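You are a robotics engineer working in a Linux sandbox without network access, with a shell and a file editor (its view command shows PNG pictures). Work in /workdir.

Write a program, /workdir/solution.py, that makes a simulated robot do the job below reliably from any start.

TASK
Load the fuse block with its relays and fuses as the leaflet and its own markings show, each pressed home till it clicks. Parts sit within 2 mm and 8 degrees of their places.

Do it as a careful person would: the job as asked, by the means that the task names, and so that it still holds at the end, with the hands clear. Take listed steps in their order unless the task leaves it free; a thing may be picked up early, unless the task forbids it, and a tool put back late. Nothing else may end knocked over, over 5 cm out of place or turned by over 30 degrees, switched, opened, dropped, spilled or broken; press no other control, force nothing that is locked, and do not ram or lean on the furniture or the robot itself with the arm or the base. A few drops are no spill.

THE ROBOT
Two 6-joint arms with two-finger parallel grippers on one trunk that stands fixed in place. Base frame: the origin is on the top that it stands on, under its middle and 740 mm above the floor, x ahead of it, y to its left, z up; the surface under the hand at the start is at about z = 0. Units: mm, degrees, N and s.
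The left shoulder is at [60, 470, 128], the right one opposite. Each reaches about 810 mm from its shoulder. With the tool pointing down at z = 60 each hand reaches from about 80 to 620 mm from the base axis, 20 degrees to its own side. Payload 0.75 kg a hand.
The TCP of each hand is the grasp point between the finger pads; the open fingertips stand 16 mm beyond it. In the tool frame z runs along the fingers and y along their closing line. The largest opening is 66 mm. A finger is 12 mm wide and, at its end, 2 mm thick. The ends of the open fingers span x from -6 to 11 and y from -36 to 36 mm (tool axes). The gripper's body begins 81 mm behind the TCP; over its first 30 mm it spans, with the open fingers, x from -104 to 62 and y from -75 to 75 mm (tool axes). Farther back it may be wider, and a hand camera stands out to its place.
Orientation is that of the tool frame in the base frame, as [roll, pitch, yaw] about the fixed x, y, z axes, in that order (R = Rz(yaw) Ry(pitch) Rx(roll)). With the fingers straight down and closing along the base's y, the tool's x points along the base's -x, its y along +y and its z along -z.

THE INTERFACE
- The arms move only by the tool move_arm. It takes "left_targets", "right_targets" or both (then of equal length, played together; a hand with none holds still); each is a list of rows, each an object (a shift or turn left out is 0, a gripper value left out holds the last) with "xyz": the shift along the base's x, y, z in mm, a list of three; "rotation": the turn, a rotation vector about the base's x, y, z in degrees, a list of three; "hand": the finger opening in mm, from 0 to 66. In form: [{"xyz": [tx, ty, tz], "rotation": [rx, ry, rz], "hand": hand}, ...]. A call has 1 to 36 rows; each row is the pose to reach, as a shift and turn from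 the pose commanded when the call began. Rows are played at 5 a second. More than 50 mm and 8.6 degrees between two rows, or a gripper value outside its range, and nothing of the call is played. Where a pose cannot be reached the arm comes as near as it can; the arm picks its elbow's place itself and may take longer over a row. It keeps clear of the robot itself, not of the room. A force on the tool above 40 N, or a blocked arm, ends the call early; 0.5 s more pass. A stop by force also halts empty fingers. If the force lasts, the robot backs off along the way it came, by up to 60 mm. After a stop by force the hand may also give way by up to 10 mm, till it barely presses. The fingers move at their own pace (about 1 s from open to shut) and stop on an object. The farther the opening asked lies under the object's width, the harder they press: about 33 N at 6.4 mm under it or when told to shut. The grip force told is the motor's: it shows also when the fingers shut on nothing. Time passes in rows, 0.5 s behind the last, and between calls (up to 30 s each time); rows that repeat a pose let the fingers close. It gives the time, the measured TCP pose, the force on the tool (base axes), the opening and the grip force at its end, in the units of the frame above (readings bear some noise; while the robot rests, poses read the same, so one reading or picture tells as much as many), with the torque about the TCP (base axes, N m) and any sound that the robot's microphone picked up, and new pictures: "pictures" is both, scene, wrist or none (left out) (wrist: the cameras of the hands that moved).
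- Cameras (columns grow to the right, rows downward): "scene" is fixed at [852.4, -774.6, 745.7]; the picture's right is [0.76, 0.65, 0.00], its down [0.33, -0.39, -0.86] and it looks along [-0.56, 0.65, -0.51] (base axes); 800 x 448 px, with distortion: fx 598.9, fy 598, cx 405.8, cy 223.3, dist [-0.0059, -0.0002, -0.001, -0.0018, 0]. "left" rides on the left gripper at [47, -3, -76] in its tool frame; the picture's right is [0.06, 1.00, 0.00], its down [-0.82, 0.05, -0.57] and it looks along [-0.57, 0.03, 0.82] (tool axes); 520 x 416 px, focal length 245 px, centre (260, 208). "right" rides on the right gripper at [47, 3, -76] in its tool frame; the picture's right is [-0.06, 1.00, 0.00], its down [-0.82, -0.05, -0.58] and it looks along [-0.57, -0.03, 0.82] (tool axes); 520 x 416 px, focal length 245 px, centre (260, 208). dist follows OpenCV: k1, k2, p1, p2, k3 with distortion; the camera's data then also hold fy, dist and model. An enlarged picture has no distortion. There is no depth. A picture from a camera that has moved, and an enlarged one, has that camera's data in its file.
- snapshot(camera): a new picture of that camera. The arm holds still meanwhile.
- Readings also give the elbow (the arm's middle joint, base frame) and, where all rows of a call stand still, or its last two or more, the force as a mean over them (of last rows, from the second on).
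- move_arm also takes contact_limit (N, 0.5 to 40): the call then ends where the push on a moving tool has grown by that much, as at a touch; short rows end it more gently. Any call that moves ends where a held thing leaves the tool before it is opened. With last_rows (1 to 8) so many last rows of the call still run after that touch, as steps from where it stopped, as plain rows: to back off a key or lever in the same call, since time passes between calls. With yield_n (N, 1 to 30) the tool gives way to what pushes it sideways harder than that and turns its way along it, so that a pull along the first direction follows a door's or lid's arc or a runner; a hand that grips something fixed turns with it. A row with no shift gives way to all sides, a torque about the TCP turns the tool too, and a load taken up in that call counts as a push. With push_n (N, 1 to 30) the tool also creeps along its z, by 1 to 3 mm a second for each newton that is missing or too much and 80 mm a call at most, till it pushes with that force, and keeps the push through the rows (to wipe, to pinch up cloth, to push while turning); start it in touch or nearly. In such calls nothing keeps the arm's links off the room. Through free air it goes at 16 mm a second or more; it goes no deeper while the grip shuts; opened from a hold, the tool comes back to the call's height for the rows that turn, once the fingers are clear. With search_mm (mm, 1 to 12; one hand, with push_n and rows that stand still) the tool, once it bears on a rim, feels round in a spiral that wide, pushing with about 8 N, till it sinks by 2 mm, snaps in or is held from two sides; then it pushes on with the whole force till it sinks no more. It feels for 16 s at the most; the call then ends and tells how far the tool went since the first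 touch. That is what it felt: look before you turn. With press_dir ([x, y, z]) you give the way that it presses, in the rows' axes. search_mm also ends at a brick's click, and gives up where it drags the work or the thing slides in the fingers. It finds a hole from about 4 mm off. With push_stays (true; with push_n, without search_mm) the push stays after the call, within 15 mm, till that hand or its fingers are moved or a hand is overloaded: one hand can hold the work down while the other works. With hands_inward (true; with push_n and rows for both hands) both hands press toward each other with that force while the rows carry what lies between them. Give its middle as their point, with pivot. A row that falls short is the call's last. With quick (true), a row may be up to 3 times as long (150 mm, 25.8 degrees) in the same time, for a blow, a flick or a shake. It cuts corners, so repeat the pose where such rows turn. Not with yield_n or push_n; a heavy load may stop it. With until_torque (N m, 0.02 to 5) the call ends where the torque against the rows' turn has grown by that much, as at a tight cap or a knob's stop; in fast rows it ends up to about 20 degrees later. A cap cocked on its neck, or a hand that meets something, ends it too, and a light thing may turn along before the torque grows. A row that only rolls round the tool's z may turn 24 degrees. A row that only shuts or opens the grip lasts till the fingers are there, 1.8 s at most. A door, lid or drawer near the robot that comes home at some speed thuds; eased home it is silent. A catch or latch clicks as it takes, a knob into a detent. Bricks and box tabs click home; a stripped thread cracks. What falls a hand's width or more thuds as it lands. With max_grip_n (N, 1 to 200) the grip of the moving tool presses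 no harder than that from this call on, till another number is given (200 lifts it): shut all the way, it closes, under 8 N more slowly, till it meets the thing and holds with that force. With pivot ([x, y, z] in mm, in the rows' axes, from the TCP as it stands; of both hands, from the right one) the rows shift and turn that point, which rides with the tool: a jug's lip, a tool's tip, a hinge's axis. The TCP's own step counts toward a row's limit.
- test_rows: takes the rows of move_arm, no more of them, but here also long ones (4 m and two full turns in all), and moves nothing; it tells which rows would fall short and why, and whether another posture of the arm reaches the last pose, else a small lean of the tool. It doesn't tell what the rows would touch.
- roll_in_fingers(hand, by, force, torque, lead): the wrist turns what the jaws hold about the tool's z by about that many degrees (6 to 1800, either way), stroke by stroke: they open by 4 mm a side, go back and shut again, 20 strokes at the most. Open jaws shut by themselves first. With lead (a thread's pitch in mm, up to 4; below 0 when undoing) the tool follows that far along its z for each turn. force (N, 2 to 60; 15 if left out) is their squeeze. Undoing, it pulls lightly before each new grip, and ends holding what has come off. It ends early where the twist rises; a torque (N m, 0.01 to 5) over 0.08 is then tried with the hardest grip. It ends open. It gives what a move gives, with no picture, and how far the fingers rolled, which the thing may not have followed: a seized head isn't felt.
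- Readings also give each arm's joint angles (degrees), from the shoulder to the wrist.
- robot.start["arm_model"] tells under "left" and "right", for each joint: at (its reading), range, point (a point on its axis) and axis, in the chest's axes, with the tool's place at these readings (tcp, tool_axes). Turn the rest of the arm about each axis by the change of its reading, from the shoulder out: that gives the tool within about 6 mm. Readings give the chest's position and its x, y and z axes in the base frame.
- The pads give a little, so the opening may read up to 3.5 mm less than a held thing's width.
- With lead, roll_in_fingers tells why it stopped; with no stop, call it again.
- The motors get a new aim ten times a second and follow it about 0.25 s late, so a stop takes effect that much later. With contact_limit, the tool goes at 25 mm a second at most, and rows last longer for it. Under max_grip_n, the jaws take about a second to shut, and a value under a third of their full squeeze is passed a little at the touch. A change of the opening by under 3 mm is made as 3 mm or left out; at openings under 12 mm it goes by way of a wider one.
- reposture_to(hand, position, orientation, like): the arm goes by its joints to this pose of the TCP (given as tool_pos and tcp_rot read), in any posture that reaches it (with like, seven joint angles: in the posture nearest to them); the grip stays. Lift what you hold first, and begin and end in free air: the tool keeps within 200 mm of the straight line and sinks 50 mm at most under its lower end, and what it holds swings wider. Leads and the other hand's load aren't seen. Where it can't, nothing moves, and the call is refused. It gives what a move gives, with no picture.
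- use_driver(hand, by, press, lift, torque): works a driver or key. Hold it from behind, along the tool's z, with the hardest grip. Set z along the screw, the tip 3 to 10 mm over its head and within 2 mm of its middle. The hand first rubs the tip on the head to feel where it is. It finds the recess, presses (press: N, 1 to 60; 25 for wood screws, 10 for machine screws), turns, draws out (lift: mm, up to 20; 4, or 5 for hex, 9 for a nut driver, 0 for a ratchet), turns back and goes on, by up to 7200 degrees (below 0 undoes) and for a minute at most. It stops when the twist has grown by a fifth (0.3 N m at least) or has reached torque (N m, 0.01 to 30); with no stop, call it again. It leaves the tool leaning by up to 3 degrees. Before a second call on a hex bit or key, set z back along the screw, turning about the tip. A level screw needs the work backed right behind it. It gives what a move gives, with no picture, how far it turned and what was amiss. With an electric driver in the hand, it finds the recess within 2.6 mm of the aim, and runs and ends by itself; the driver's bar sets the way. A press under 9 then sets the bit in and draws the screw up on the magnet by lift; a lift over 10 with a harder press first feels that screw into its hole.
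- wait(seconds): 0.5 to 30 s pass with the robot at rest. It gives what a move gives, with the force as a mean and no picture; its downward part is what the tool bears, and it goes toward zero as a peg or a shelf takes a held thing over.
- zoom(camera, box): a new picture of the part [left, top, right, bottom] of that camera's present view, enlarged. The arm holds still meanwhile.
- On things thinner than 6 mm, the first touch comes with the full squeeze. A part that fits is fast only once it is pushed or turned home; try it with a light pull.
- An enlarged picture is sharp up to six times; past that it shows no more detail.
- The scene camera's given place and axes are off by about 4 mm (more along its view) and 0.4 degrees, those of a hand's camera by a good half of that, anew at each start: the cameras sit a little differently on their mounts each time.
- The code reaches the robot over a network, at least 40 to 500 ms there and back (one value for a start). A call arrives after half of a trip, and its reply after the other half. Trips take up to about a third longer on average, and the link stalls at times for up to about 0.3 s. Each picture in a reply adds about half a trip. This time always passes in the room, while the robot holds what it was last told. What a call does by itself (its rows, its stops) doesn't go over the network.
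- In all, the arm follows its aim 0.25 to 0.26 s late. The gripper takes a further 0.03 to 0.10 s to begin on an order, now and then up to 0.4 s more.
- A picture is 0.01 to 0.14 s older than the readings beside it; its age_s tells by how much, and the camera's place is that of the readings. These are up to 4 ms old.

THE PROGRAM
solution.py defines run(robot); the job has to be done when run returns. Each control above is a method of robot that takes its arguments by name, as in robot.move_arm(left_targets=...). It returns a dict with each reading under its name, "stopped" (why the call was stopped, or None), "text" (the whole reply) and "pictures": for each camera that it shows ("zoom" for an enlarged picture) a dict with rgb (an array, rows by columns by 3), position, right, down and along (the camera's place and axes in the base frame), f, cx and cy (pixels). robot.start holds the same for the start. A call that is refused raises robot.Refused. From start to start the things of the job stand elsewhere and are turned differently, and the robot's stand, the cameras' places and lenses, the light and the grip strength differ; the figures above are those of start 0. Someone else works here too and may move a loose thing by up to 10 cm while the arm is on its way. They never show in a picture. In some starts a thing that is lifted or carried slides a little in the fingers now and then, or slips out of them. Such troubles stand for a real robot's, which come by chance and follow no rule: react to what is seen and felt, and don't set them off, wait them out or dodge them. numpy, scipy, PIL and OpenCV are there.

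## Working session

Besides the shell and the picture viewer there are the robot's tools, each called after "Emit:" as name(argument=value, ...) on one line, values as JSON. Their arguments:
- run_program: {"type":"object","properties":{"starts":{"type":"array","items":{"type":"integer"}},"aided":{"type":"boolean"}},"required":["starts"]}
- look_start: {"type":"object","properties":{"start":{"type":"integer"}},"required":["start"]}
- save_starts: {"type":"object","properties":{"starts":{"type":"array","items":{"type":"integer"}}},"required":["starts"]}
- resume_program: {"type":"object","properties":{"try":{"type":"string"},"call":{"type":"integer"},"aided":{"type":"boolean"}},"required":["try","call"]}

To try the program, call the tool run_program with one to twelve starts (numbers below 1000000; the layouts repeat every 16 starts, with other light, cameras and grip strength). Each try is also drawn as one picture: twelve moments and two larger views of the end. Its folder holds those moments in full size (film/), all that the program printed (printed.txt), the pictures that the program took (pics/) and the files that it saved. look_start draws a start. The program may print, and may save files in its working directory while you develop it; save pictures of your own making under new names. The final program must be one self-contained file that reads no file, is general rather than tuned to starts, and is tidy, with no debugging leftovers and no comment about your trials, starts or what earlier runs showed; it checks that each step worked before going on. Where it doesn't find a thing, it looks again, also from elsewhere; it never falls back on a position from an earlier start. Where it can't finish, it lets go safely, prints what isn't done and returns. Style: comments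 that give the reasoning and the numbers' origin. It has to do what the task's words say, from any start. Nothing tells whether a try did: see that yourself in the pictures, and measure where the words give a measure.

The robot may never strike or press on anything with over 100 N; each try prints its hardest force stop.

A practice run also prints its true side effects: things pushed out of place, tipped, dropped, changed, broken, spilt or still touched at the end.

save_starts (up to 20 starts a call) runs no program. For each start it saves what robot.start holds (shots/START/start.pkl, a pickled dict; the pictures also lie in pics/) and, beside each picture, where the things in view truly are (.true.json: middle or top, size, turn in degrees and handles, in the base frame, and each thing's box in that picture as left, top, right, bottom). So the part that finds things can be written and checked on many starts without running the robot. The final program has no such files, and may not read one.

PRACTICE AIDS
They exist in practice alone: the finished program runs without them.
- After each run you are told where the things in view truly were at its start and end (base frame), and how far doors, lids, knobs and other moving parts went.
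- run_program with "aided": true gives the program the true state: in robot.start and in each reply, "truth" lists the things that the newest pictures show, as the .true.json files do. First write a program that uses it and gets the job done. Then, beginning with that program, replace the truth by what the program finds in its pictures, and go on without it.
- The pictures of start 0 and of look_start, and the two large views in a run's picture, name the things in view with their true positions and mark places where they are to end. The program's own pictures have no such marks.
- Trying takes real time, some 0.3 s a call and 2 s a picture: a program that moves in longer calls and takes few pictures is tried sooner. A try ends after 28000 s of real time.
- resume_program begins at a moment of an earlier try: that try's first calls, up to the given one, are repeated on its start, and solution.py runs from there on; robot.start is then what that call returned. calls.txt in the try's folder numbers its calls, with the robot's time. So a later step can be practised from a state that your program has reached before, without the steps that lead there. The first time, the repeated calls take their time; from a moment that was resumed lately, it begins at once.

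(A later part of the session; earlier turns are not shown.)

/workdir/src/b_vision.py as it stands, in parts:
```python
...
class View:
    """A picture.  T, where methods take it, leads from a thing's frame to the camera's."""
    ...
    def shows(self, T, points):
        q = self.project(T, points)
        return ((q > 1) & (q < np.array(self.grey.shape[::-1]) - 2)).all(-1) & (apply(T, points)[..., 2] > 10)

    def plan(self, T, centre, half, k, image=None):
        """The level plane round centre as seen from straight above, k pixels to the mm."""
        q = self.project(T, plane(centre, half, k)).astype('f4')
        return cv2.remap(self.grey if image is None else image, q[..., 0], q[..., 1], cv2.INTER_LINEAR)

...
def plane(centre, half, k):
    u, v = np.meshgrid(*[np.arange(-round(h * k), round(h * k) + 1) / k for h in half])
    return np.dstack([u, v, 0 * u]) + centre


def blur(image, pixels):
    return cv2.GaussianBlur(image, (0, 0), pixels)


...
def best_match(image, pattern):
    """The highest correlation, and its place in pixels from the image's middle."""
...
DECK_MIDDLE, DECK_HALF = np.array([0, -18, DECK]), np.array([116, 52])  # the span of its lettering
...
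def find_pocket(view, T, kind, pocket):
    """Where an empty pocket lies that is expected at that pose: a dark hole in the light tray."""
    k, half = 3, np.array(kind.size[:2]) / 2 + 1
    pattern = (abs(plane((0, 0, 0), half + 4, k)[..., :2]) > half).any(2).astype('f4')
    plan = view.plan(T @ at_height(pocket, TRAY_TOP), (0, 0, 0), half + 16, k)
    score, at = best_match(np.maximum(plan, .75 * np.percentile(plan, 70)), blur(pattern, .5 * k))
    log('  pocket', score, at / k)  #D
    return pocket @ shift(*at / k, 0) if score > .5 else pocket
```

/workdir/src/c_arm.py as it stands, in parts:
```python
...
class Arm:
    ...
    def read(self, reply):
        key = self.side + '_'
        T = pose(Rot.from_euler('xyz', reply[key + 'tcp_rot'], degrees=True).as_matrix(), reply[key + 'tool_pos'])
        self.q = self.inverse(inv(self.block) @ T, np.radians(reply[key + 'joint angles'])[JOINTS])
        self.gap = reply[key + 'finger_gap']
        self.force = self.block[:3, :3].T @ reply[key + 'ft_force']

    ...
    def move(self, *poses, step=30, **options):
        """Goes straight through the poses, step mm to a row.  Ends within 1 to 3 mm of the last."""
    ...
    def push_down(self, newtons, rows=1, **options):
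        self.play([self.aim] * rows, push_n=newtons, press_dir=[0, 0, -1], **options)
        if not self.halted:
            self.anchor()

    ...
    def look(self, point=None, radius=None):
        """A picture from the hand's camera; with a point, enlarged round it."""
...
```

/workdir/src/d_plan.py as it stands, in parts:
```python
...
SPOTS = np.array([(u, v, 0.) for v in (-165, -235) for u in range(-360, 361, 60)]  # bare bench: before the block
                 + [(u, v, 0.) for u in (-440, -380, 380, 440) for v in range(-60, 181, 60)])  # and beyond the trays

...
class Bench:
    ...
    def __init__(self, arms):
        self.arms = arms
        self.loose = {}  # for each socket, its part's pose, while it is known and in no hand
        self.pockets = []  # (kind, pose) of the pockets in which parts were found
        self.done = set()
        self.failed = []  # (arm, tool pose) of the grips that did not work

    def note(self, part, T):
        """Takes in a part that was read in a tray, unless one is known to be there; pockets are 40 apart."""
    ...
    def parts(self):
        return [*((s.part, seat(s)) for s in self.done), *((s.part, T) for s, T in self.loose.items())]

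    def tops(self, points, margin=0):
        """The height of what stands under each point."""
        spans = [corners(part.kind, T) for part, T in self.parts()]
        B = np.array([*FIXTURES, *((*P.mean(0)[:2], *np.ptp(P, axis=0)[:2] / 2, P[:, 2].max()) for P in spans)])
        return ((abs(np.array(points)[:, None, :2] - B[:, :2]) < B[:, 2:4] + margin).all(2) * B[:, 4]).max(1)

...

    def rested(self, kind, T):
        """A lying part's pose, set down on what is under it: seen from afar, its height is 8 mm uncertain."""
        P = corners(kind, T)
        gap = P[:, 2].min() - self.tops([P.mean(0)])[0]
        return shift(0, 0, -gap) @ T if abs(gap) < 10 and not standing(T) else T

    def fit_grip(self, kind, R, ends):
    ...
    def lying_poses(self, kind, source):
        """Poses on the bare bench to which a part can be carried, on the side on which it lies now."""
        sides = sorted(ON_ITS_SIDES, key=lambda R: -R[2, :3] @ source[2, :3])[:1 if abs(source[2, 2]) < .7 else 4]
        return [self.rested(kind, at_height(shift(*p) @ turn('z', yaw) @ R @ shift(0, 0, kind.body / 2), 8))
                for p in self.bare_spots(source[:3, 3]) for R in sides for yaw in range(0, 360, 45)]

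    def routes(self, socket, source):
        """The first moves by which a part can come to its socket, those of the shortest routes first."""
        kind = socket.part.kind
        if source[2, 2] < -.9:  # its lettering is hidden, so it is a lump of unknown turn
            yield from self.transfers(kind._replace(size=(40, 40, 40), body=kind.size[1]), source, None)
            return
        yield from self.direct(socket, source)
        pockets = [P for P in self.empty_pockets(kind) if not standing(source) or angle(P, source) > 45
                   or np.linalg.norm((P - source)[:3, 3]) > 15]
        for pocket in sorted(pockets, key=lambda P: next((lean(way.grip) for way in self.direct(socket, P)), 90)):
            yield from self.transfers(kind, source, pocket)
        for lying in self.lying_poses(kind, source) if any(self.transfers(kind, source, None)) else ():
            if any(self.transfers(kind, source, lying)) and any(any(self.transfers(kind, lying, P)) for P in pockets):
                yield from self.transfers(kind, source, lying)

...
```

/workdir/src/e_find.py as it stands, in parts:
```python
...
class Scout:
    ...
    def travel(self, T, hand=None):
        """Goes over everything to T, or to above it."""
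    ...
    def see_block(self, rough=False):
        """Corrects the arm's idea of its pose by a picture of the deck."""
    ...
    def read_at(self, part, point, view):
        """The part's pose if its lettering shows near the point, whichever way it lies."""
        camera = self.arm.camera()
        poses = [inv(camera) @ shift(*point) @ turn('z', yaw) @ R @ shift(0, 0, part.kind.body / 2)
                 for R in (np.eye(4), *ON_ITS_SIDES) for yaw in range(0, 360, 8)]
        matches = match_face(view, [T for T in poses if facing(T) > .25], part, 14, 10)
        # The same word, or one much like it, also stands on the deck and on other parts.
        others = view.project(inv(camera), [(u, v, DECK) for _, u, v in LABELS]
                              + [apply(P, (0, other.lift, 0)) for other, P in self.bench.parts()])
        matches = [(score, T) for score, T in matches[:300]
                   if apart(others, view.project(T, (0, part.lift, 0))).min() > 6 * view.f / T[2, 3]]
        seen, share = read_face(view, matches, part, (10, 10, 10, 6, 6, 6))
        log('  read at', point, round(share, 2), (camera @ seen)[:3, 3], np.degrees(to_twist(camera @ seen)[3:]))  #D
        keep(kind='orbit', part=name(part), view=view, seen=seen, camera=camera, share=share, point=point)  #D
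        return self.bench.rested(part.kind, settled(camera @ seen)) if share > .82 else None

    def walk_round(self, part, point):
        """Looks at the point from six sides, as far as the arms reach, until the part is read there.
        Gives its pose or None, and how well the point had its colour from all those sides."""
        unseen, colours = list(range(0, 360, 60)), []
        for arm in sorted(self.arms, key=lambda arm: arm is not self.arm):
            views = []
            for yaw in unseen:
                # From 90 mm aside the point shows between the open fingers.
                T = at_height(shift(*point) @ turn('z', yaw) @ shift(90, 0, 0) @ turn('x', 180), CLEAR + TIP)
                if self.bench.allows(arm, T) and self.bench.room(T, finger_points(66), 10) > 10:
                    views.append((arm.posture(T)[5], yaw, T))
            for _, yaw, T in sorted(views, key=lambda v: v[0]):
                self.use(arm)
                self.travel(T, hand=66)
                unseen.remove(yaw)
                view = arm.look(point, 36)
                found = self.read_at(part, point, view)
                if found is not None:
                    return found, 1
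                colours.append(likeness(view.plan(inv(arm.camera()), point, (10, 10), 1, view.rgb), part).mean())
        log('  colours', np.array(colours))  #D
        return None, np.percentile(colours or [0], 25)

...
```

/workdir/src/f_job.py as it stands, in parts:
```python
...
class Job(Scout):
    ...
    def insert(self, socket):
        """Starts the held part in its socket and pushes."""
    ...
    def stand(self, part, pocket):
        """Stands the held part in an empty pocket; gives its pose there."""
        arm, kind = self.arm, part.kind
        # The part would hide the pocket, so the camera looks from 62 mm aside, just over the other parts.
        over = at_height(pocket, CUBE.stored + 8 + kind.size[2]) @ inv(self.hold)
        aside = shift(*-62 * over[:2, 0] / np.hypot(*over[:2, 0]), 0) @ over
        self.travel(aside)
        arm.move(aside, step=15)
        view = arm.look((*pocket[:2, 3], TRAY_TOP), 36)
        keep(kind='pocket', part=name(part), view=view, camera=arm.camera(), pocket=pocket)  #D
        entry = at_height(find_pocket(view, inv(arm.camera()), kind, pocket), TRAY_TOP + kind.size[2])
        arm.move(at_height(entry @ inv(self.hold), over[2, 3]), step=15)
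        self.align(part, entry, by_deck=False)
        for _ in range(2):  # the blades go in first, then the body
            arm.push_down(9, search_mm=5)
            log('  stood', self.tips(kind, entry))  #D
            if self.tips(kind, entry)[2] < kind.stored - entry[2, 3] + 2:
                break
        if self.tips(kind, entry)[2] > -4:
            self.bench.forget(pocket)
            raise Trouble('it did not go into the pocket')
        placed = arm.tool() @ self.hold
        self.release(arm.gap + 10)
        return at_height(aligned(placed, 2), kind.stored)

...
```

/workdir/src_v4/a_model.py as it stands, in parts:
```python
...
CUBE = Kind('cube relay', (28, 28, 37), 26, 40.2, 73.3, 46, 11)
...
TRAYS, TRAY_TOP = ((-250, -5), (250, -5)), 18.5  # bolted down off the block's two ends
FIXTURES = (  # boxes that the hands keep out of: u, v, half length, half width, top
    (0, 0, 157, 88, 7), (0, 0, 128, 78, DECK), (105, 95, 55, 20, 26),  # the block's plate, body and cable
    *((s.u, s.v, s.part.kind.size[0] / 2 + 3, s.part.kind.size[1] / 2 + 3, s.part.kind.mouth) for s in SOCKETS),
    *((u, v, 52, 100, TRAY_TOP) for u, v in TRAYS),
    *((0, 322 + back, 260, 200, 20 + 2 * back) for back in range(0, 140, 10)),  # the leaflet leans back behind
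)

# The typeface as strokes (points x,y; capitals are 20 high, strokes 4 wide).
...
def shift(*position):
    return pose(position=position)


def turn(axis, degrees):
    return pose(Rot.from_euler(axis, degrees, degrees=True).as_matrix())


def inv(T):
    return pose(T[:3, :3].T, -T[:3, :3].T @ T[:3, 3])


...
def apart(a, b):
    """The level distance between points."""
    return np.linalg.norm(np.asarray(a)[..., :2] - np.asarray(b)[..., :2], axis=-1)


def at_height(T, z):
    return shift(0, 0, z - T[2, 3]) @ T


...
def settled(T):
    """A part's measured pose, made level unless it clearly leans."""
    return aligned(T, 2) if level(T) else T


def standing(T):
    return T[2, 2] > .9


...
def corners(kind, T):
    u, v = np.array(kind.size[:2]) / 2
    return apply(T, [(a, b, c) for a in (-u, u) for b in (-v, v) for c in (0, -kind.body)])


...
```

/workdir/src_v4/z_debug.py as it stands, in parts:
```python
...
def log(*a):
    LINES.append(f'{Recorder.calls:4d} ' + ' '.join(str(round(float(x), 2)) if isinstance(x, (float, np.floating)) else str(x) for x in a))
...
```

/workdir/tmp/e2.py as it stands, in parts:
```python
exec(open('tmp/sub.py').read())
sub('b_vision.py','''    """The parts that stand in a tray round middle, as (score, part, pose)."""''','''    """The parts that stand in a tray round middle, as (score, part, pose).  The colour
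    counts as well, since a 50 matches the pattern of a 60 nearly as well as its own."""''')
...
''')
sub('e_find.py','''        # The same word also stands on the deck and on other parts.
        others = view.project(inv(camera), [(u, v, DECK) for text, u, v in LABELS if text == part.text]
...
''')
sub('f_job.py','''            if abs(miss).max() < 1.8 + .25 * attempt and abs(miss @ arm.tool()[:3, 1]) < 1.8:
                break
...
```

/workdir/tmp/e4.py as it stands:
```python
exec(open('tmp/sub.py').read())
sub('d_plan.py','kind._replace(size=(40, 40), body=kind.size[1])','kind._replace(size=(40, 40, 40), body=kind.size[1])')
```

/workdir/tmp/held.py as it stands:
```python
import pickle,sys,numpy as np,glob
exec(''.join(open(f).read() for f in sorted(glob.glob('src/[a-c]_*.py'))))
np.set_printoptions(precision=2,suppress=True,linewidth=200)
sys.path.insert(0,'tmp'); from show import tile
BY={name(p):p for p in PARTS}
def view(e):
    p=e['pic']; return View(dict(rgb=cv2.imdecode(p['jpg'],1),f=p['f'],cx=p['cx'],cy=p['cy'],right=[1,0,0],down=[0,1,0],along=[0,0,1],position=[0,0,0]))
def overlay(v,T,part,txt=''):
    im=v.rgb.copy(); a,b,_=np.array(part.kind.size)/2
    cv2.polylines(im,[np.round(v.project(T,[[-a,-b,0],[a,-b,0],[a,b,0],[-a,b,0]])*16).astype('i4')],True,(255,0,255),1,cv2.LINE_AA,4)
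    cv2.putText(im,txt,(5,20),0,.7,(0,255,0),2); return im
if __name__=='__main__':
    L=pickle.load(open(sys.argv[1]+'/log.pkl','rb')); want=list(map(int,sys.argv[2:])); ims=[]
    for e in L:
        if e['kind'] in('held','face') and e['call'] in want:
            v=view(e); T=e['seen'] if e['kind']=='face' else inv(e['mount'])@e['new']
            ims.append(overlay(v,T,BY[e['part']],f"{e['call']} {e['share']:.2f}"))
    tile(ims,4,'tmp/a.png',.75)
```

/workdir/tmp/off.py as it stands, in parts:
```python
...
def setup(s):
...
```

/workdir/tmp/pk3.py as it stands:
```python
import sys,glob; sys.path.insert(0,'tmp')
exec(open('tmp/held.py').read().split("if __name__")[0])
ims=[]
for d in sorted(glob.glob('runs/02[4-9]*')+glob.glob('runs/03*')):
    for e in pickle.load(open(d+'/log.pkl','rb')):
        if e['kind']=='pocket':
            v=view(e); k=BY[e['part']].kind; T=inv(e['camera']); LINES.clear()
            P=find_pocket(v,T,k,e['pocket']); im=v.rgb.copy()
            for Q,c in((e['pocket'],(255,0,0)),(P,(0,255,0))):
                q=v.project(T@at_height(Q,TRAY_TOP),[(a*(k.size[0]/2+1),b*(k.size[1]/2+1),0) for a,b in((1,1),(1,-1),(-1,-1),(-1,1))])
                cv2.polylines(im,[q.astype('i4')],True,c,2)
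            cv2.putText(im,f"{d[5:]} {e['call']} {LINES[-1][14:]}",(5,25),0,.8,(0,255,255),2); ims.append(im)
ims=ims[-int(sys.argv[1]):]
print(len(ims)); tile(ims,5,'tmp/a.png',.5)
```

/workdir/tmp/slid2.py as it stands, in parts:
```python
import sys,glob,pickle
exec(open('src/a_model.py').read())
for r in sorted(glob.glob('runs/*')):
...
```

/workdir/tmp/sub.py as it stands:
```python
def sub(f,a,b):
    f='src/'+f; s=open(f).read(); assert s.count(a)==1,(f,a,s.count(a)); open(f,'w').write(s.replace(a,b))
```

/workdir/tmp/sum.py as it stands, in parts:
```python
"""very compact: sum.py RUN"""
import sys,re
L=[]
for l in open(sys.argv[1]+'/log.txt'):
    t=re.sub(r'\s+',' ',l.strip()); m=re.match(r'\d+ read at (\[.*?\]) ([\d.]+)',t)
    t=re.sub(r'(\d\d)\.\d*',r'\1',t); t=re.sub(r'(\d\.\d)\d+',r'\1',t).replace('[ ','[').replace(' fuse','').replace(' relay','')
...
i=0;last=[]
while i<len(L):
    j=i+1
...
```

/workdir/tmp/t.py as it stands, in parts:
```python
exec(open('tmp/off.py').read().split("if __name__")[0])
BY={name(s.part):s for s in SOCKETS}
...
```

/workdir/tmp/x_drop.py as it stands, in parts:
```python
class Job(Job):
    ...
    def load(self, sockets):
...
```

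View /workdir/tmp/a.png

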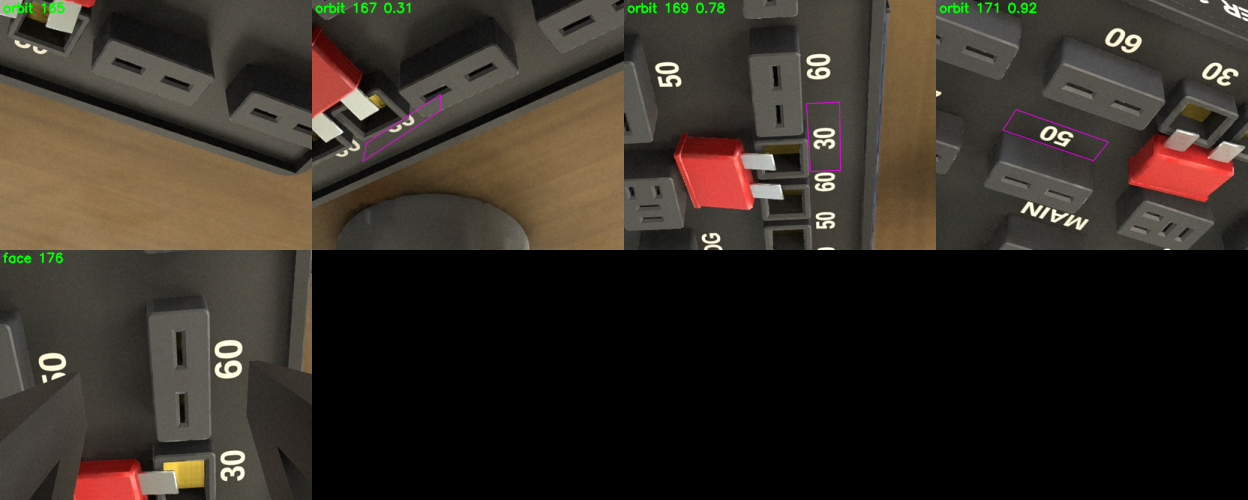

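```bash
cd /workdir && sed -i 's/^ims=\[\]$/ims=[]; exec(open("src\/z_debug.py").read())/' tmp/pk3.py && python tmp/pk3.py 15
```

```text
13
```

View /workdir/tmp/a.png

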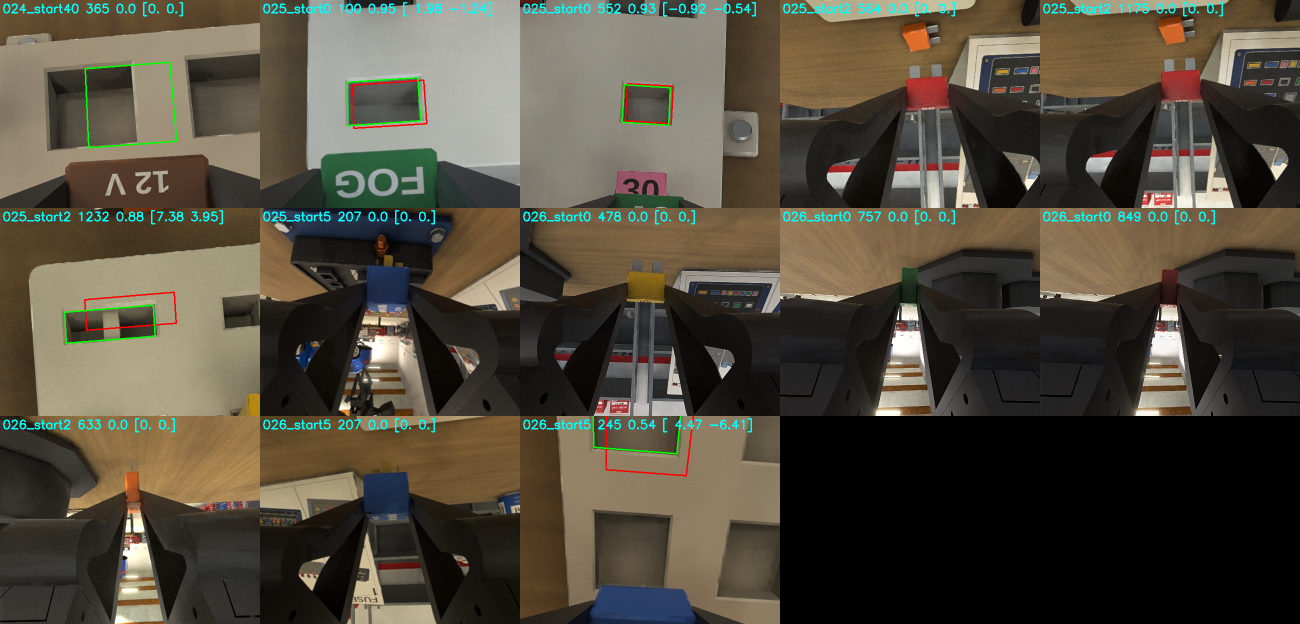

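```bash
cd /workdir && cat > tmp/pk4.py <<'E'
import sys,glob; sys.path.insert(0,'tmp')
exec(open('tmp/held.py').read().split("if __name__")[0])
for d in sorted(glob.glob('runs/02[0-9]*')):
    for e in pickle.load(open(d+'/log.pkl','rb')):
        if e['kind']=='pocket':
            v=view(e); kind=BY[e['part']].kind; T=inv(e['camera']); k=4
            if not v.shows(T,(*e['pocket'][:2,3],TRAY_TOP)): continue
            h0=np.array(kind.size[:2])/2; plan=v.plan(T@at_height(e['pocket'],TRAY_TOP),(0,0,0),np.round(h0+23),k); plan=np.maximum(plan,.75*np.percentile(plan,70)); best=[]
            for a in np.arange(-.5,2.6,.25):
                for b in np.arange(-.5,2.6,.25):
                    pat=np.clip((abs(plane((0,0,0),np.round(h0+5),k)[...,:2])-(h0+[a,b])).max(2)*k+.5,0,1).astype('f4')
                    s,at=best_match(plan,blur(pat,.4*k)); best.append((round(s,3),a,b,(at/k).round(1).tolist()))
            eye=e['camera'][:3,3]-[*e['pocket'][:2,3],TRAY_TOP]
            print(d[5:],e['call'],kind.name,*max(best),eye.round())
E
python tmp/pk4.py
```

```text
Traceback (most recent call last):
  File "/workdir/tmp/pk4.py", line 4, in <module>
    for e in pickle.load(open(d+'/log.pkl','rb')):
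                         ~~~~^^^^^^^^^^^^^^^^^^^
FileNotFoundError: [Errno 2] No such file or directory: 'runs/020_start21/log.pkl'
```

```bash
cd /workdir && sed -i 's/02\[0-9\]/02[1-9]/' tmp/pk4.py && python tmp/pk4.py
```

```text
021_start22 344 micro relay 0.464 2.5 2.5 [-8.6, 5.8] [-76.   1. 192.]
021_start22 348 micro relay 0.453 2.5 2.5 [-11.2, 3.2] [-77.   0. 190.]
021_start22 352 micro relay 0.454 2.5 2.5 [-10.8, 5.8] [-79.   1. 194.]
022_start0 930 cartridge fuse 0.974 2.25 1.75 [-4.2, -0.8] [ 95.  -2. 146.]
022_start0 1051 cartridge fuse 0.97 2.0 1.25 [-2.0, -1.2] [ -2. -98. 143.]
022_start2 465 maxi fuse 0.927 2.0 1.25 [7.7, 4.4] [  2. -91. 155.]Traceback (most recent call last):
  File "/workdir/tmp/pk4.py", line 4, in <module>
    for e in pickle.load(open(d+'/log.pkl','rb')):
                         ~~~~^^^^^^^^^^^^^^^^^^^
FileNotFoundError: [Errno 2] No such file or directory: 'runs/023_start0/log.pkl'
```

```bash
cd /workdir && sed -i 's/02\[1-9\]/02[4-9]/' tmp/pk4.py && python tmp/pk4.py
```

```text
024_start40 365 cube relay 0.951 1.5 1.5 [14.2, -1.0] [ 91.   5. 151.]
025_start0 100 micro relay 0.971 1.75 1.0 [2.0, -1.3] [   3. -111.  155.]
025_start0 552 cartridge fuse 0.966 2.0 1.25 [-1.0, -0.5] [ -0. -93. 147.]
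025_start2 1232 maxi fuse 0.918 2.0 1.25 [7.5, 4.0] [  3. -85. 156.]
026_start5 245 cube relay 0.565 2.25 0.5 [4.6, -5.7] [  1.  17. 140.]
```

```bash
cd /workdir && cat > tmp/e5.py <<'E'
exec(open('tmp/sub.py').read())
sub('f_job.py','''        # The part would hide the pocket, so the camera looks from 62 mm aside, just over the other parts.
        over = at_height(pocket, CUBE.stored + 8 + kind.size[2]) @ inv(self.hold)
        aside = shift(*-62 * over[:2, 0] / np.hypot(*over[:2, 0]), 0) @ over
        self.travel(aside)
        arm.move(aside, step=15)
        view = arm.look((*pocket[:2, 3], TRAY_TOP), 36)
''','''        # From just over the other parts, the pocket is brought 30 degrees up the picture, past the held part.
        over = at_height(pocket, CUBE.stored + 8 + kind.size[2]) @ inv(self.hold)
        camera, mouth = over @ arm.mount, np.r_[pocket[:2, 3], TRAY_TOP]
        ray, way = (camera @ turn('x', 30))[:3, 2], mouth - camera[:3, 3]
        aside = shift(*(way - ray * way[2] / ray[2])) @ over
        self.travel(aside)
        arm.move(aside, step=15)
        view = arm.look(mouth, 44)
''')
sub('f_job.py','''        for _ in range(2):  # the blades go in first, then the body
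            arm.push_down(9, search_mm=5)
            log('  stood', self.tips(kind, entry))  #D
            if self.tips(kind, entry)[2] < kind.stored - entry[2, 3] + 2:
                break
        if self.tips(kind, entry)[2] > -4:
''','''        for _ in range(2):  # the blades go in first, then the body
            arm.push_down(9, search_mm=5)
            tips = self.tips(kind, entry)
            log('  stood', tips)  #D
            if tips[2] < kind.stored - entry[2, 3] + 2:
                break
        if tips[2] > (kind.stored - entry[2, 3]) / 2 or np.hypot(*tips[:2]) > 12:
''')
sub('b_vision.py','''    k, half = 3, np.array(kind.size[:2]) / 2 + 1
''','''    k, half = 3, np.array(kind.size[:2]) / 2 + 1.5
''')
sub('b_vision.py','half + 16, k)','half + 22, k)')
sub('d_plan.py','''    def rested(self, kind, T):
        """A lying part's pose, set down on what is under it: seen from afar, its height is 8 mm uncertain."""
        P = corners(kind, T)
        gap = P[:, 2].min() - self.tops([P.mean(0)])[0]
        return shift(0, 0, -gap) @ T if abs(gap) < 10 and not standing(T) else T
''','''    def rested(self, kind, T, eye):
        """A lying part's pose, slid along the line of sight, where it is 8 mm uncertain, onto what is under it."""
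        P, sight = corners(kind, T), T[:3, 3] - eye
        gap = P[:, 2].min() - self.tops([P.mean(0)])[0]
        return shift(*sight * -gap / sight[2]) @ T if abs(gap) < 8 and not standing(T) else T
''')
sub('d_plan.py','''        return [self.rested(kind, at_height(shift(*p) @ turn('z', yaw) @ R @ shift(0, 0, kind.body / 2), 8))
''','''        return [at_height(shift(*p) @ turn('z', yaw) @ R @ shift(0, 0, kind.body / 2), abs(R[2, :3]) @ kind.size / 2)
''')
sub('e_find.py','self.bench.rested(part.kind, settled(camera @ seen))','self.bench.rested(part.kind, settled(camera @ seen), camera[:3, 3])')
sub('e_find.py','''                unseen.remove(yaw)
''','''                unseen.remove(yaw)
                if apart(point, DECK_MIDDLE) < 200:
                    self.see_block(rough=True)
''')
E
python tmp/e5.py; cat > tmp/leaf.py <<'E'
exec(open('tmp/off.py').read().split("if __name__")[0])
ims=[]
for s in range(16):
    job=setup(s); v=View(job.robot.start['pictures']['scene']); k=.4
    im=v.plan(inv(v.given)@job.arms[0].block,(0,150,0),(400,150),k,v.rgb)[::-1].copy()
    f=lambda u,w:(int((u+400)*k),int((300-w)*k))
    cv2.rectangle(im,f(-260,122),f(260,300),(0,255,0),1); cv2.rectangle(im,f(50,75),f(160,115),(255,0,0),1); cv2.putText(im,str(s),(3,15),0,.5,(0,255,255),1); ims.append(im)
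cv2.imwrite('tmp/a.png',np.vstack([np.hstack(ims[i:i+4]) for i in range(0,16,4)])[...,::-1])
E
python tmp/leaf.py
```

```text
(no output)
```

View /workdir/tmp/a.png

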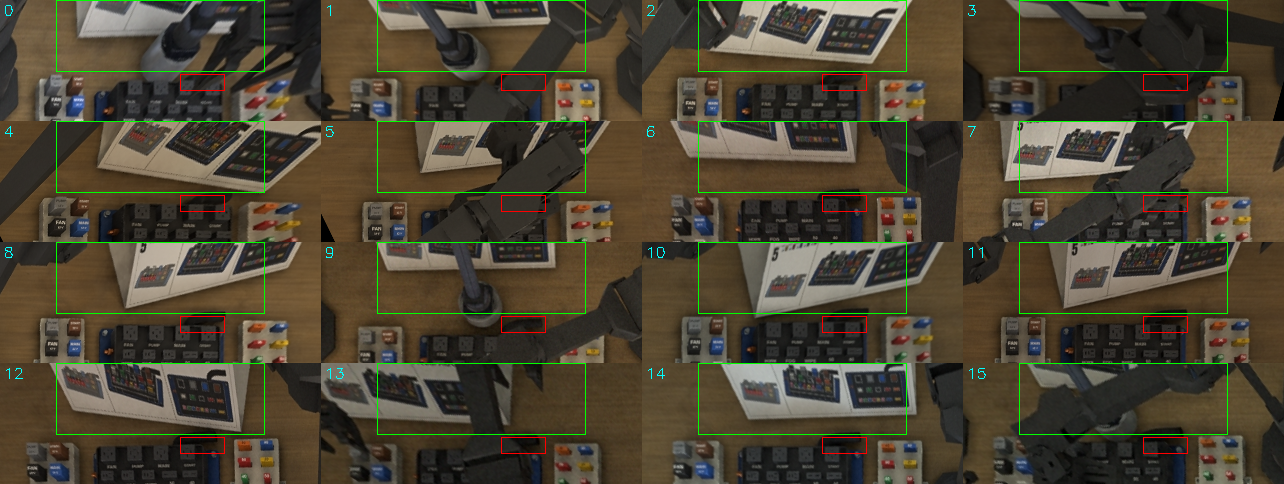

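```bash
cd /workdir && cat > tmp/e6.py <<'E'
exec(open('tmp/sub.py').read())
sub('a_model.py','''    *((0, 322 + back, 260, 200, 20 + 2 * back) for back in range(0, 140, 10)),  # the leaflet leans back behind
)
''',''')
LEAFLET = 122  # it stands behind the block and its cable, from this v on, and leans back by 1 in 2
''')
sub('d_plan.py','''        self.failed = []  # (arm, tool pose) of the grips that did not work
''','''        self.failed = []  # (arm, tool pose) of the grips that did not work
        self.leaflet = LEAFLET
''')
sub('d_plan.py','''        B = np.array([*FIXTURES, *((*P.mean(0)[:2], *np.ptp(P, axis=0)[:2] / 2, P[:, 2].max()) for P in spans)])
''','''        B = np.array([*FIXTURES, *((0, self.leaflet + back + 200, 340, 200, 20 + 2 * back) for back in range(0, 140, 10)),
                      *((*P.mean(0)[:2], *np.ptp(P, axis=0)[:2] / 2, P[:, 2].max()) for P in spans)])
''')
sub('d_plan.py','''        kind = socket.part.kind
        if source[2, 2] < -.9:''','''        kind = socket.part.kind
        self.leaflet = max(LEAFLET, corners(kind, source)[:, 1].max() + 20)  # it does not stand where the part lies
        if source[2, 2] < -.9:''')
sub('d_plan.py','for u in (-440, -380, 380, 440) for v in range(-60, 181, 60)','for u in (-460, -400, 400, 460) for v in range(-60, 181, 60)')
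E
python tmp/e6.py; python build.py tmp/x_drop.py; python tmp/off.py 0 2 5 7
```

```text
1574 lines
0 START:r2o20 MAIN:r0o20 PUMP:r0o20 FAN:r0o20 WIPE:r0o20 FOG:r0o20 HORN:r0o20 50:l0o20 60:l0o20 40:l0o20 20:l0o20 30:l16o20 40:l10 20:l6 50:l0 60:l0 30:l0 3.0
2 START:l22o20 MAIN:l10o20 PUMP:l0o20 FAN:l0o20 WIPE:l0o20 FOG:l0o20 HORN:l0o20 50:r0o20 60:r0o20 40:r0o20 20:r0o20 30:r0 40:r0 20:r0 50:r0 60:r0 30:r0 3.1
5 FAN:l24o20 PUMP:r36 MAIN:r18 START:r22 WIPE:r24o20 FOG:l24o20 HORN:l14o20 50:r0o20 60:r0o20 40:r0o20 20:r0o20 30:r0 40:r0 20:r0 50:r0 60:r0 30:r0 3.4
7 PUMP:l26o20 FAN:l14 MAIN:r24o20 START:r32 WIPE:l26o20 FOG:l16o20 HORN:l8o20 50:r0o20 60:r0o20 40:r0o20 20:r0o20 30:r0 40:r0 20:r0 50:r0 60:r0 30:r0 3.3
```

Emit:
run_program(starts=[2,5,7], aided=true)

```text
start 2: the program ran to its end; ended at 3840 s after 2027 calls; force stops 2, the hardest at 54 N; side effects: none; picture: runs/027_start2/film.png
truly, at the start (base frame, mm): black cube relay middle [202.0, 227.0, 22.0], turned -89.0 degrees; grey cube relay middle [252.0, 228.0, 22.0], turned -89.0 degrees; blue cube relay middle [203.0, 173.0, 22.0], turned -89.0 degrees; brown cube relay middle [253.0, 174.0, 22.0], turned -89.0 degrees; white micro relay middle [153.0, 172.0, 22.0], turned -89.0 degrees; green micro relay middle [102.0, 226.0, 22.0], turned -89.0 degrees; black micro relay middle [152.0, 226.0, 22.0], turned -89.0 degrees; red maxi fuse middle [224.0, -273.0, 20.0], turned -89.0 degrees; orange maxi fuse middle [264.0, -272.0, 20.0], turned -89.0 degrees; yellow maxi fuse middle [225.0, -327.0, 20.0], turned -89.0 degrees; blue maxi fuse middle [265.0, -326.0, 20.0], turned -89.0 degrees; pink cartridge fuse middle [144.0, -274.0, 24.0], turned -89.0 degrees;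 green cartridge fuse middle [184.0, -273.0, 24.0], turned -89.0 degrees; blue cartridge fuse middle [104.0, -274.0, 24.0], turned -89.0 degrees; red cartridge fuse middle [185.0, -327.0, 24.0], turned -89.0 degrees; yellow cartridge fuse middle [105.0, -328.0, 24.0], turned -89.0 degrees
truly, at the end (base frame, mm): black cube relay middle [234.0, 44.0, 55.0], turned -89.0 degrees; grey cube relay middle [234.0, -18.0, 55.0], turned -89.0 degrees; blue cube relay middle [235.0, -81.0, 56.0], turned -89.0 degrees; brown cube relay middle [236.0, -142.0, 55.0], turned -89.0 degrees; white micro relay middle [183.0, 46.0, 55.0], turned -89.0 degrees; green micro relay middle [183.0, -2.0, 55.0], turned -90.0 degrees; black micro relay middle [184.0, -50.0, 55.0], turned -89.0 degrees; red maxi fuse middle [185.0, -100.0, 53.0], turned -89.0 degrees; orange maxi fuse middle [185.0, -148.0, 53.0], turned -89.0 degrees; yellow maxi fuse middle [137.0, -149.0, 53.0], turned -89.0 degrees; blue maxi fuse middle [137.0, -101.0, 53.0], turned -89.0 degrees; pink cartridge fuse middle [136.0, -67.0, 48.0], turned -89.0 degrees; green cartridge fuse middle [135.0, 30.0, 48.0], turned -89.0 degrees; blue cartridge fuse middle [135.0, 5.0, 48.0], turned -89.0 degrees; red cartridge fuse middle [135.0, -19.0, 48.0], turned -89.0 degrees; yellow cartridge fuse middle [136.0, -42.0, 48.0], turned -88.0 degrees
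OUTCOME orange maxi fuse 40 True
OUTCOME blue maxi fuse 60 True
OUTCOME green cartridge fuse 40 True

start 5: the program ran to its end; ended at 2482 s after 1615 calls; force stops 0; side effects: none; picture: runs/027_start5/film.png
truly, at the start (base frame, mm): black cube relay middle [379.0, 118.0, 22.0], turned -97.0 degrees; grey cube relay middle [428.0, 112.0, 22.0], turned -97.0 degrees; blue cube relay middle [372.0, 64.0, 22.0], turned -97.0 degrees; brown cube relay middle [422.0, 58.0, 22.0], turned -97.0 degrees; white micro relay middle [323.0, 70.0, 22.0], turned -97.0 degrees; green micro relay middle [279.0, 129.0, 22.0], turned -97.0 degrees; black micro relay middle [329.0, 124.0, 22.0], turned -97.0 degrees; red maxi fuse middle [336.0, -380.0, 20.0], turned -97.0 degrees; orange maxi fuse middle [375.0, -385.0, 20.0], turned -97.0 degrees; yellow maxi fuse middle [329.0, -434.0, 20.0], turned -97.0 degrees; blue maxi fuse middle [369.0, -439.0, 20.0], turned -97.0 degrees; pink cartridge fuse middle [256.0, -371.0, 24.0], turned -97.0 degrees; green cartridge fuse middle [296.0, -376.0, 24.0], turned -97.0 degrees; blue cartridge fuse middle [216.0, -367.0, 24.0], turned -97.0 degrees; red cartridge fuse middle [290.0, -429.0, 24.0], turned -97.0 degrees; yellow cartridge fuse middle [210.0, -420.0, 24.0], turned -97.0 degrees
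truly, at the end (base frame, mm): black cube relay middle [386.0, -69.0, 55.0], turned -96.0 degrees; grey cube relay middle [379.0, -130.0, 55.0], turned -97.0 degrees; blue cube relay middle [371.0, -192.0, 56.0], turned -97.0 degrees; brown cube relay middle [364.0, -254.0, 56.0], turned -97.0 degrees; white micro relay middle [336.0, -59.0, 55.0], turned -96.0 degrees; green micro relay middle [330.0, -107.0, 55.0], turned -96.0 degrees; black micro relay middle [325.0, -155.0, 55.0], turned -97.0 degrees; red maxi fuse middle [319.0, -204.0, 53.0], turned -97.0 degrees; orange maxi fuse middle [313.0, -252.0, 53.0], turned -97.0 degrees; yellow maxi fuse middle [266.0, -246.0, 53.0], turned -97.0 degrees; blue maxi fuse middle [271.0, -199.0, 53.0], turned -97.0 degrees; pink cartridge fuse middle [292.0, -235.0, 41.0], turned 151.0 degrees; green cartridge fuse middle [286.0, -70.0, 48.0], turned -97.0 degrees; blue cartridge fuse middle [283.0, -93.0, 48.0], turned -97.0 degrees; red cartridge fuse middle [281.0, -117.0, 48.0], turned -97.0 degrees; yellow cartridge fuse middle [278.0, -141.0, 48.0], turned -97.0 degrees
OUTCOME blue cube relay MAIN True
OUTCOME pink cartridge fuse 30 False
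OUTCOME green cartridge fuse 40 True

start 7: the program ran to its end; ended at 1605 s after 1008 calls; force stops 0; side effects: none; picture: runs/027_start7/film.png
truly, at the start (base frame, mm): black cube relay middle [365.0, 158.0, 22.0], turned -92.0 degrees; grey cube relay middle [415.0, 156.0, 22.0], turned -92.0 degrees; blue cube relay middle [363.0, 104.0, 22.0], turned -92.0 degrees; brown cube relay middle [413.0, 102.0, 22.0], turned -92.0 degrees; white micro relay middle [313.0, 105.0, 22.0], turned -92.0 degrees; green micro relay middle [265.0, 160.0, 22.0], turned -92.0 degrees; black micro relay middle [315.0, 159.0, 22.0], turned -92.0 degrees; red maxi fuse middle [366.0, -343.0, 20.0], turned -92.0 degrees; orange maxi fuse middle [406.0, -344.0, 20.0], turned -92.0 degrees; yellow maxi fuse middle [364.0, -397.0, 20.0], turned -92.0 degrees; blue maxi fuse middle [404.0, -398.0, 20.0], turned -92.0 degrees; pink cartridge fuse middle [286.0, -340.0, 24.0], turned -92.0 degrees; green cartridge fuse middle [326.0, -341.0, 24.0], turned -92.0 degrees; blue cartridge fuse middle [246.0, -339.0, 24.0], turned -92.0 degrees; red cartridge fuse middle [324.0, -395.0, 24.0], turned -92.0 degrees; yellow cartridge fuse middle [244.0, -393.0, 24.0], turned -92.0 degrees
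truly, at the end (base frame, mm): black cube relay middle [389.0, -27.0, 55.0], turned -92.0 degrees; grey cube relay middle [387.0, -89.0, 55.0], turned -92.0 degrees; blue cube relay middle [385.0, -151.0, 55.0], turned -92.0 degrees; brown cube relay middle [383.0, -213.0, 55.0], turned -92.0 degrees; white micro relay middle [338.0, -23.0, 55.0], turned -92.0 degrees; green micro relay middle [336.0, -71.0, 55.0], turned -92.0 degrees; black micro relay middle [335.0, -119.0, 55.0], turned -91.0 degrees; red maxi fuse middle [333.0, -169.0, 53.0], turned -92.0 degrees; orange maxi fuse middle [332.0, -217.0, 53.0], turned -92.0 degrees; yellow maxi fuse middle [284.0, -215.0, 53.0], turned -92.0 degrees; blue maxi fuse middle [286.0, -167.0, 53.0], turned -92.0 degrees; pink cartridge fuse middle [290.0, -13.0, 48.0], turned -92.0 degrees; green cartridge fuse middle [289.0, -37.0, 48.0], turned -92.0 degrees; blue cartridge fuse middle [288.0, -61.0, 48.0], turned -91.0 degrees; red cartridge fuse middle [288.0, -85.0, 48.0], turned -91.0 degrees; yellow cartridge fuse middle [287.0, -109.0, 48.0], turned -92.0 degrees
OUTCOME black micro relay WIPE True
OUTCOME blue maxi fuse 60 True
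OUTCOME pink cartridge fuse 30 True
```

```bash
cd /workdir && for s in 2 5; do echo "-- $s"; python tmp/sum.py runs/027_start$s; done; grep -n "force" runs/027_start2/log.txt | cut -c1-200
```

```text
-- 2
322 == blue maxi 60 right lean 0.0 goal [50 -49 69 0. 0. 0. ]
338 DROPPED blue maxi 60 [90 -29] [183 -30 11] {'yaw': 130, 'tilt': 118, 'foot_top_z': [0.0, 23]}
338 TROUBLE it slipped out of the fingers
448 == orange maxi 40 right lean 0.0 goal [98 -1. 69 0. 0. 0. ]
466 DROPPED orange maxi 40 [162 36] [271 19 23] {'yaw': -68, 'tilt': 96, 'foot_top_z': [18, 30]}
466 TROUBLE it slipped out of the fingers
544 == orange maxi 40 right lean 14 goal None
607 ok yellow maxi 20
643 == orange maxi 40 right lean 20 goal None
721 read at [467 186 10 ] 0.8 [447 180 14] [5.3 -90 5.7]
723 == orange maxi 40 right lean 46 goal [224 42 36 0. 0. 0. ]
742 pocket 0.9 [3.3 -4.6]
750 stood [-1.3 1.0 -19]
754 ok orange maxi 40
789 TROUBLE no arm can take it where it lies
902 == blue maxi 60 right lean 20 goal None
1081 == blue maxi 60 right lean 18 goal None
1121 read at [481 184 10 ] 0.9 [461 191 5.1 ] [-82 -44 42]
1123 == blue maxi 60 right lean 48 goal [224 42 36 0. 0. 0. ]
1139 pocket 0.8 [-1.6 -5.5 ]
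1147 stood [2.5 -2.7 -17 ]
1151 ok blue maxi 60
1213 == green cartridge 40 right lean 0.0 goal [-80 -49 61 0. 0. 0. ]
1229 DROPPED green cartridge 40 [206 -6.2] [288 68 23] {'yaw': 161, 'tilt': 90, 'foot_top_z': [18, 32]}
1229 TROUBLE it slipped out of the fingers
1248 read at [294 62 30 ] 0.9 [271 56 22] [13 -89 14]
1250 ok blue cartridge 20
1282 == red cartridge 50 right lean 0.0 goal [-32 -49 61 0. 0. 0. ]
1286 TROUBLE it is not where it was seen
1311 read at [292 -8.1 30 ] 0.9 [274 -22 28] [67 0.7 -0.1]
1313 ok yellow cartridge 60
1371 == green cartridge 40 right lean 54 goal [279 -79 37 0. 0. 3.1]
1382 TROUBLE something is in the way of the fingers
1405 read at [292 63 30 ] 0.9 [271 56 22] [13 -89 14]
1407 == green cartridge 40 right lean 54 goal [279 -79 37 0. 0. 3.1]
1414 TROUBLE something is in the way of the fingers
1437 read at [295 62 30 ] 0.9 [271 55 22] [13 -89 14]
1439 == green cartridge 40 right lean 54 goal [279 -79 37 0. 0. 3.1]
1446 TROUBLE something is in the way of the fingers
1469 read at [295 63 30 ] 0.9 [271 55 23] [13 -89 14]
1471 == green cartridge 40 right lean 54 goal [279 -79 37 0. 0. 3.1]
1478 TROUBLE something is in the way of the fingers
1501 read at [291 63 30 ] 0.9 [271 55 22] [13 -89 14]
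1503 == red cartridge 50 right lean 23 goal [225 -79 37 0. 0. 0. ]
1510 TROUBLE something is in the way of the fingers
1537 read at [291 -9.6 30 ] 0.9 [274 -22 28] [67 0.6 -0.1]
1539 == red cartridge 50 right lean 23 goal [225 -79 37 0. 0. 0. ]
1546 TROUBLE something is in the way of the fingers
1573 read at [291 -10 30 ] 0.9 [274 -22 28] [67 0.7 -0.1 ]
1575 == red cartridge 50 right lean 23 goal [225 -79 37 0. 0. 0. ]
1582 TROUBLE something is in the way of the fingers
1609 read at [292 -11 30 ] 0.9 [274 -22 28] [67 0.6 -0.1]
1611 == red cartridge 50 right lean 23 goal [225 -79 37 0. 0. 0. ]
1618 TROUBLE something is in the way of the fingers
1645 read at [282 -7.2 30 ] 0.9 [274 -23 28] [67 0.7 -0.1]
1647 == green cartridge 40 right lean 54 goal [279 -79 37 0. 0. 3.1]
1663 pocket 0.9 [3.3 4.9]
1665 TROUBLE it slid so far that the hand has no room
1688 read at [451 179 10 ] 0.9 [460 180 4.4] [123 -5.2 127]
1690 == green cartridge 40 right lean 54 goal [279 -79 37 0. 0. 3.1]
1707 pocket 0.9 [3.5 4.8]
1709 TROUBLE it slid so far that the hand has no room
1732 read at [450 181 10 ] 0.9 [459 183 5.1] [124 -4.4 127]
1734 == green cartridge 40 right lean 54 goal [279 -79 37 0. 0. 3.1]
1751 pocket 0.9 [3.4 5.0]
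1755 TROUBLE its top no longer shows between the fingers
1778 read at [447 182 10 ] 0.9 [456 184 5.3 ] [124 -2.4 127]
1780 == green cartridge 40 right lean 54 goal [279 -79 37 0. 0. 3.1]
1797 pocket 0.9 [3.3 5.1]
1809 stood [1.1 0.6 -7.9]
1813 ok green cartridge 40
1847 == red cartridge 50 right lean 23 goal [225 -79 37 0. 0. 0. ]
1857 TROUBLE something is in the way of the fingers
1884 read at [292 -9.6 30 ] 0.9 [274 -22 28] [67 0.6 -0.1]
1886 == red cartridge 50 right lean 23 goal [225 -79 37 0. 0. 0. ]
1896 TROUBLE the fingers did not close on it
1923 read at [292 -10 30 ] 0.9 [280 -23 27] [73 13 14]
1925 == red cartridge 50 right lean 2.0 goal [409 110 6. 1.4 0.6 0.6]
1953 TROUBLE something is in the way of the fingers
1968 read at [406 124 10 ] 0.9 [411 113 3.7] [83 33 34]
1987 pocket 0.9 [2.0 7.3]
1993 stood [-1.1 -6.4 -13]
1997 ok red cartridge 50
-- 5
122 == blue cube MAIN right lean 18 goal [31 50 73 0. 0. 0. ]
137 DROPPED (only lost sight) blue cube MAIN
137 TROUBLE its top no longer shows
159 read at [477 130 10 ] 0.8 [495 124 15] [7.8 89 -5.7]
161 ok brown cube START
228 == blue cube MAIN right lean 44 goal [-222 26 40 0. 0. 1.5]
235 TROUBLE it is not where it was seen
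251 read at [475 134 10 ] 0.8 [492 126 15] [7.6 89 -5.1]
253 == blue cube MAIN right lean 46 goal [-222 26 40 0. 0. 1.5]
269 pocket 0.0 [0. 0.]
277 stood [7.9 11 -5.6]
279 stood [1.7 12 -5.5]
279 TROUBLE it did not go into the pocket
289 pocket 0.9 [-2.5 10]
305 == blue cube MAIN left lean 4.0 goal [-221 77 40 0. 0. 0. ]
321 pocket 0.9 [2.4 -1.0]
331 stood [0.2 -1.0 -13]
341 ok blue cube MAIN
535 TROUBLE it would not click home
550 read at [4.4 0.8 58 ] 0.9 [-3.8 -4.7 72] [-0.3 3.5 1.1]
552 ok black micro WIPE
768 == pink cartridge 30 right lean 0.0 goal [-104 -49 61 0. 0. 0. ]
784 DROPPED pink cartridge 30 [91 -47] [85 -16 37] {'yaw': 151, 'tilt': 90, 'foot_top_z': [34, 48]}
784 TROUBLE it slipped out of the fingers
898 TROUBLE it was not found
902 == green cartridge 40 right lean 0.0 goal [-80 -49 61 0. 0. 0. ]
919 DROPPED green cartridge 40 [154 -13] [179 73 2.8] {'yaw': -164, 'tilt': 90, 'foot_top_z': [0.0, 12]}
919 TROUBLE it slipped out of the fingers
946 ok blue cartridge 20
1007 == yellow cartridge 60 right lean 0.0 goal [-8. -49 61 0. 0. 0. ]
1026 TROUBLE the fingers could not be brought round it
1061 == yellow cartridge 60 right lean 0.0 goal [276 0.6 37 0. 0. 0. ]
1082 TROUBLE the fingers could not be brought round it
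1247 TROUBLE something is in the way of the fingers
1258 ok pink cartridge 30
1284 == green cartridge 40 right lean 20 goal None
1316 read at [454 126 10 ] 0.9 [457 124 30] [1. -0.7 86]
1318 ok green cartridge 40
1490 read at [85 -17 50 ] 0.8 [88 -10 41] [-84 -57 -85]
1492 == pink cartridge 30 right lean 0.0 goal [46 -165 7. 0. -1.5 0. ]
1495 TROUBLE it is not where it was seen
1610 TROUBLE it was not found
550: 907   ! stopped in row 1 (right hand): the force on the tool passed its limit at 52 N (the readings are from after the stop) [reset] [] [ 1.29 -0.42 -0.1 ] 16.8
770:1381   ! stopped in row 7 (right hand): the force on the tool changed by as much as was asked; the commanded pose now lies on the row's line, as far along as the tool got [] [-1.12 -1.59  3.8 ] 31
783:1413   ! stopped in row 7 (right hand): the force on the tool changed by as much as was asked; the commanded pose now lies on the row's line, as far along as the tool got [] [-1.03 -2.29  4.6 ] 31
796:1445   ! stopped in row 7 (right hand): the force on the tool changed by as much as was asked; the commanded pose now lies on the row's line, as far along as the tool got [] [-0.04 -2.9   4.  ] 31
809:1477   ! stopped in row 7 (right hand): the force on the tool changed by as much as was asked; the commanded pose now lies on the row's line, as far along as the tool got [] [ 1.79 -0.92  2.4 ] 31
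822:1509   ! stopped in row 7 (right hand): the force on the tool changed by as much as was asked; the commanded pose now lies on the row's line, as far along as the tool got [] [ 1.69 -1.22  3.1 ] 34
834:1545   ! stopped in row 7 (right hand): the force on the tool changed by as much as was asked; the commanded pose now lies on the row's line, as far along as the tool got [] [ 1.99 -1.22  5.  ] 34
846:1581   ! stopped in row 7 (right hand): the force on the tool changed by as much as was asked; the commanded pose now lies on the row's line, as far along as the tool got [] [ 2.3  -0.23  4.5 ] 34
858:1617   ! stopped in row 7 (right hand): the force on the tool changed by as much as was asked; the commanded pose now lies on the row's line, as far along as the tool got [] [ 2.49 -0.43  4.1 ] 34
957:1856   ! stopped in row 7 (right hand): the force on the tool changed by as much as was asked; the commanded pose now lies on the row's line, as far along as the tool got [] [ 3.23 -5.64 11.7 ] 34
971:1894   ! stopped in row 1 (right hand): the force on the tool passed its limit at 54 N (the readings are from after the stop) [reset] [] [-0.59  0.91  0.6 ] 29.3
990:1952   ! stopped in row 7 (right hand): the force on the tool changed by as much as was asked; the commanded pose now lies on the row's line, as far along as the tool got [] [ 3.54 -4.84  9.6 ] 34
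```

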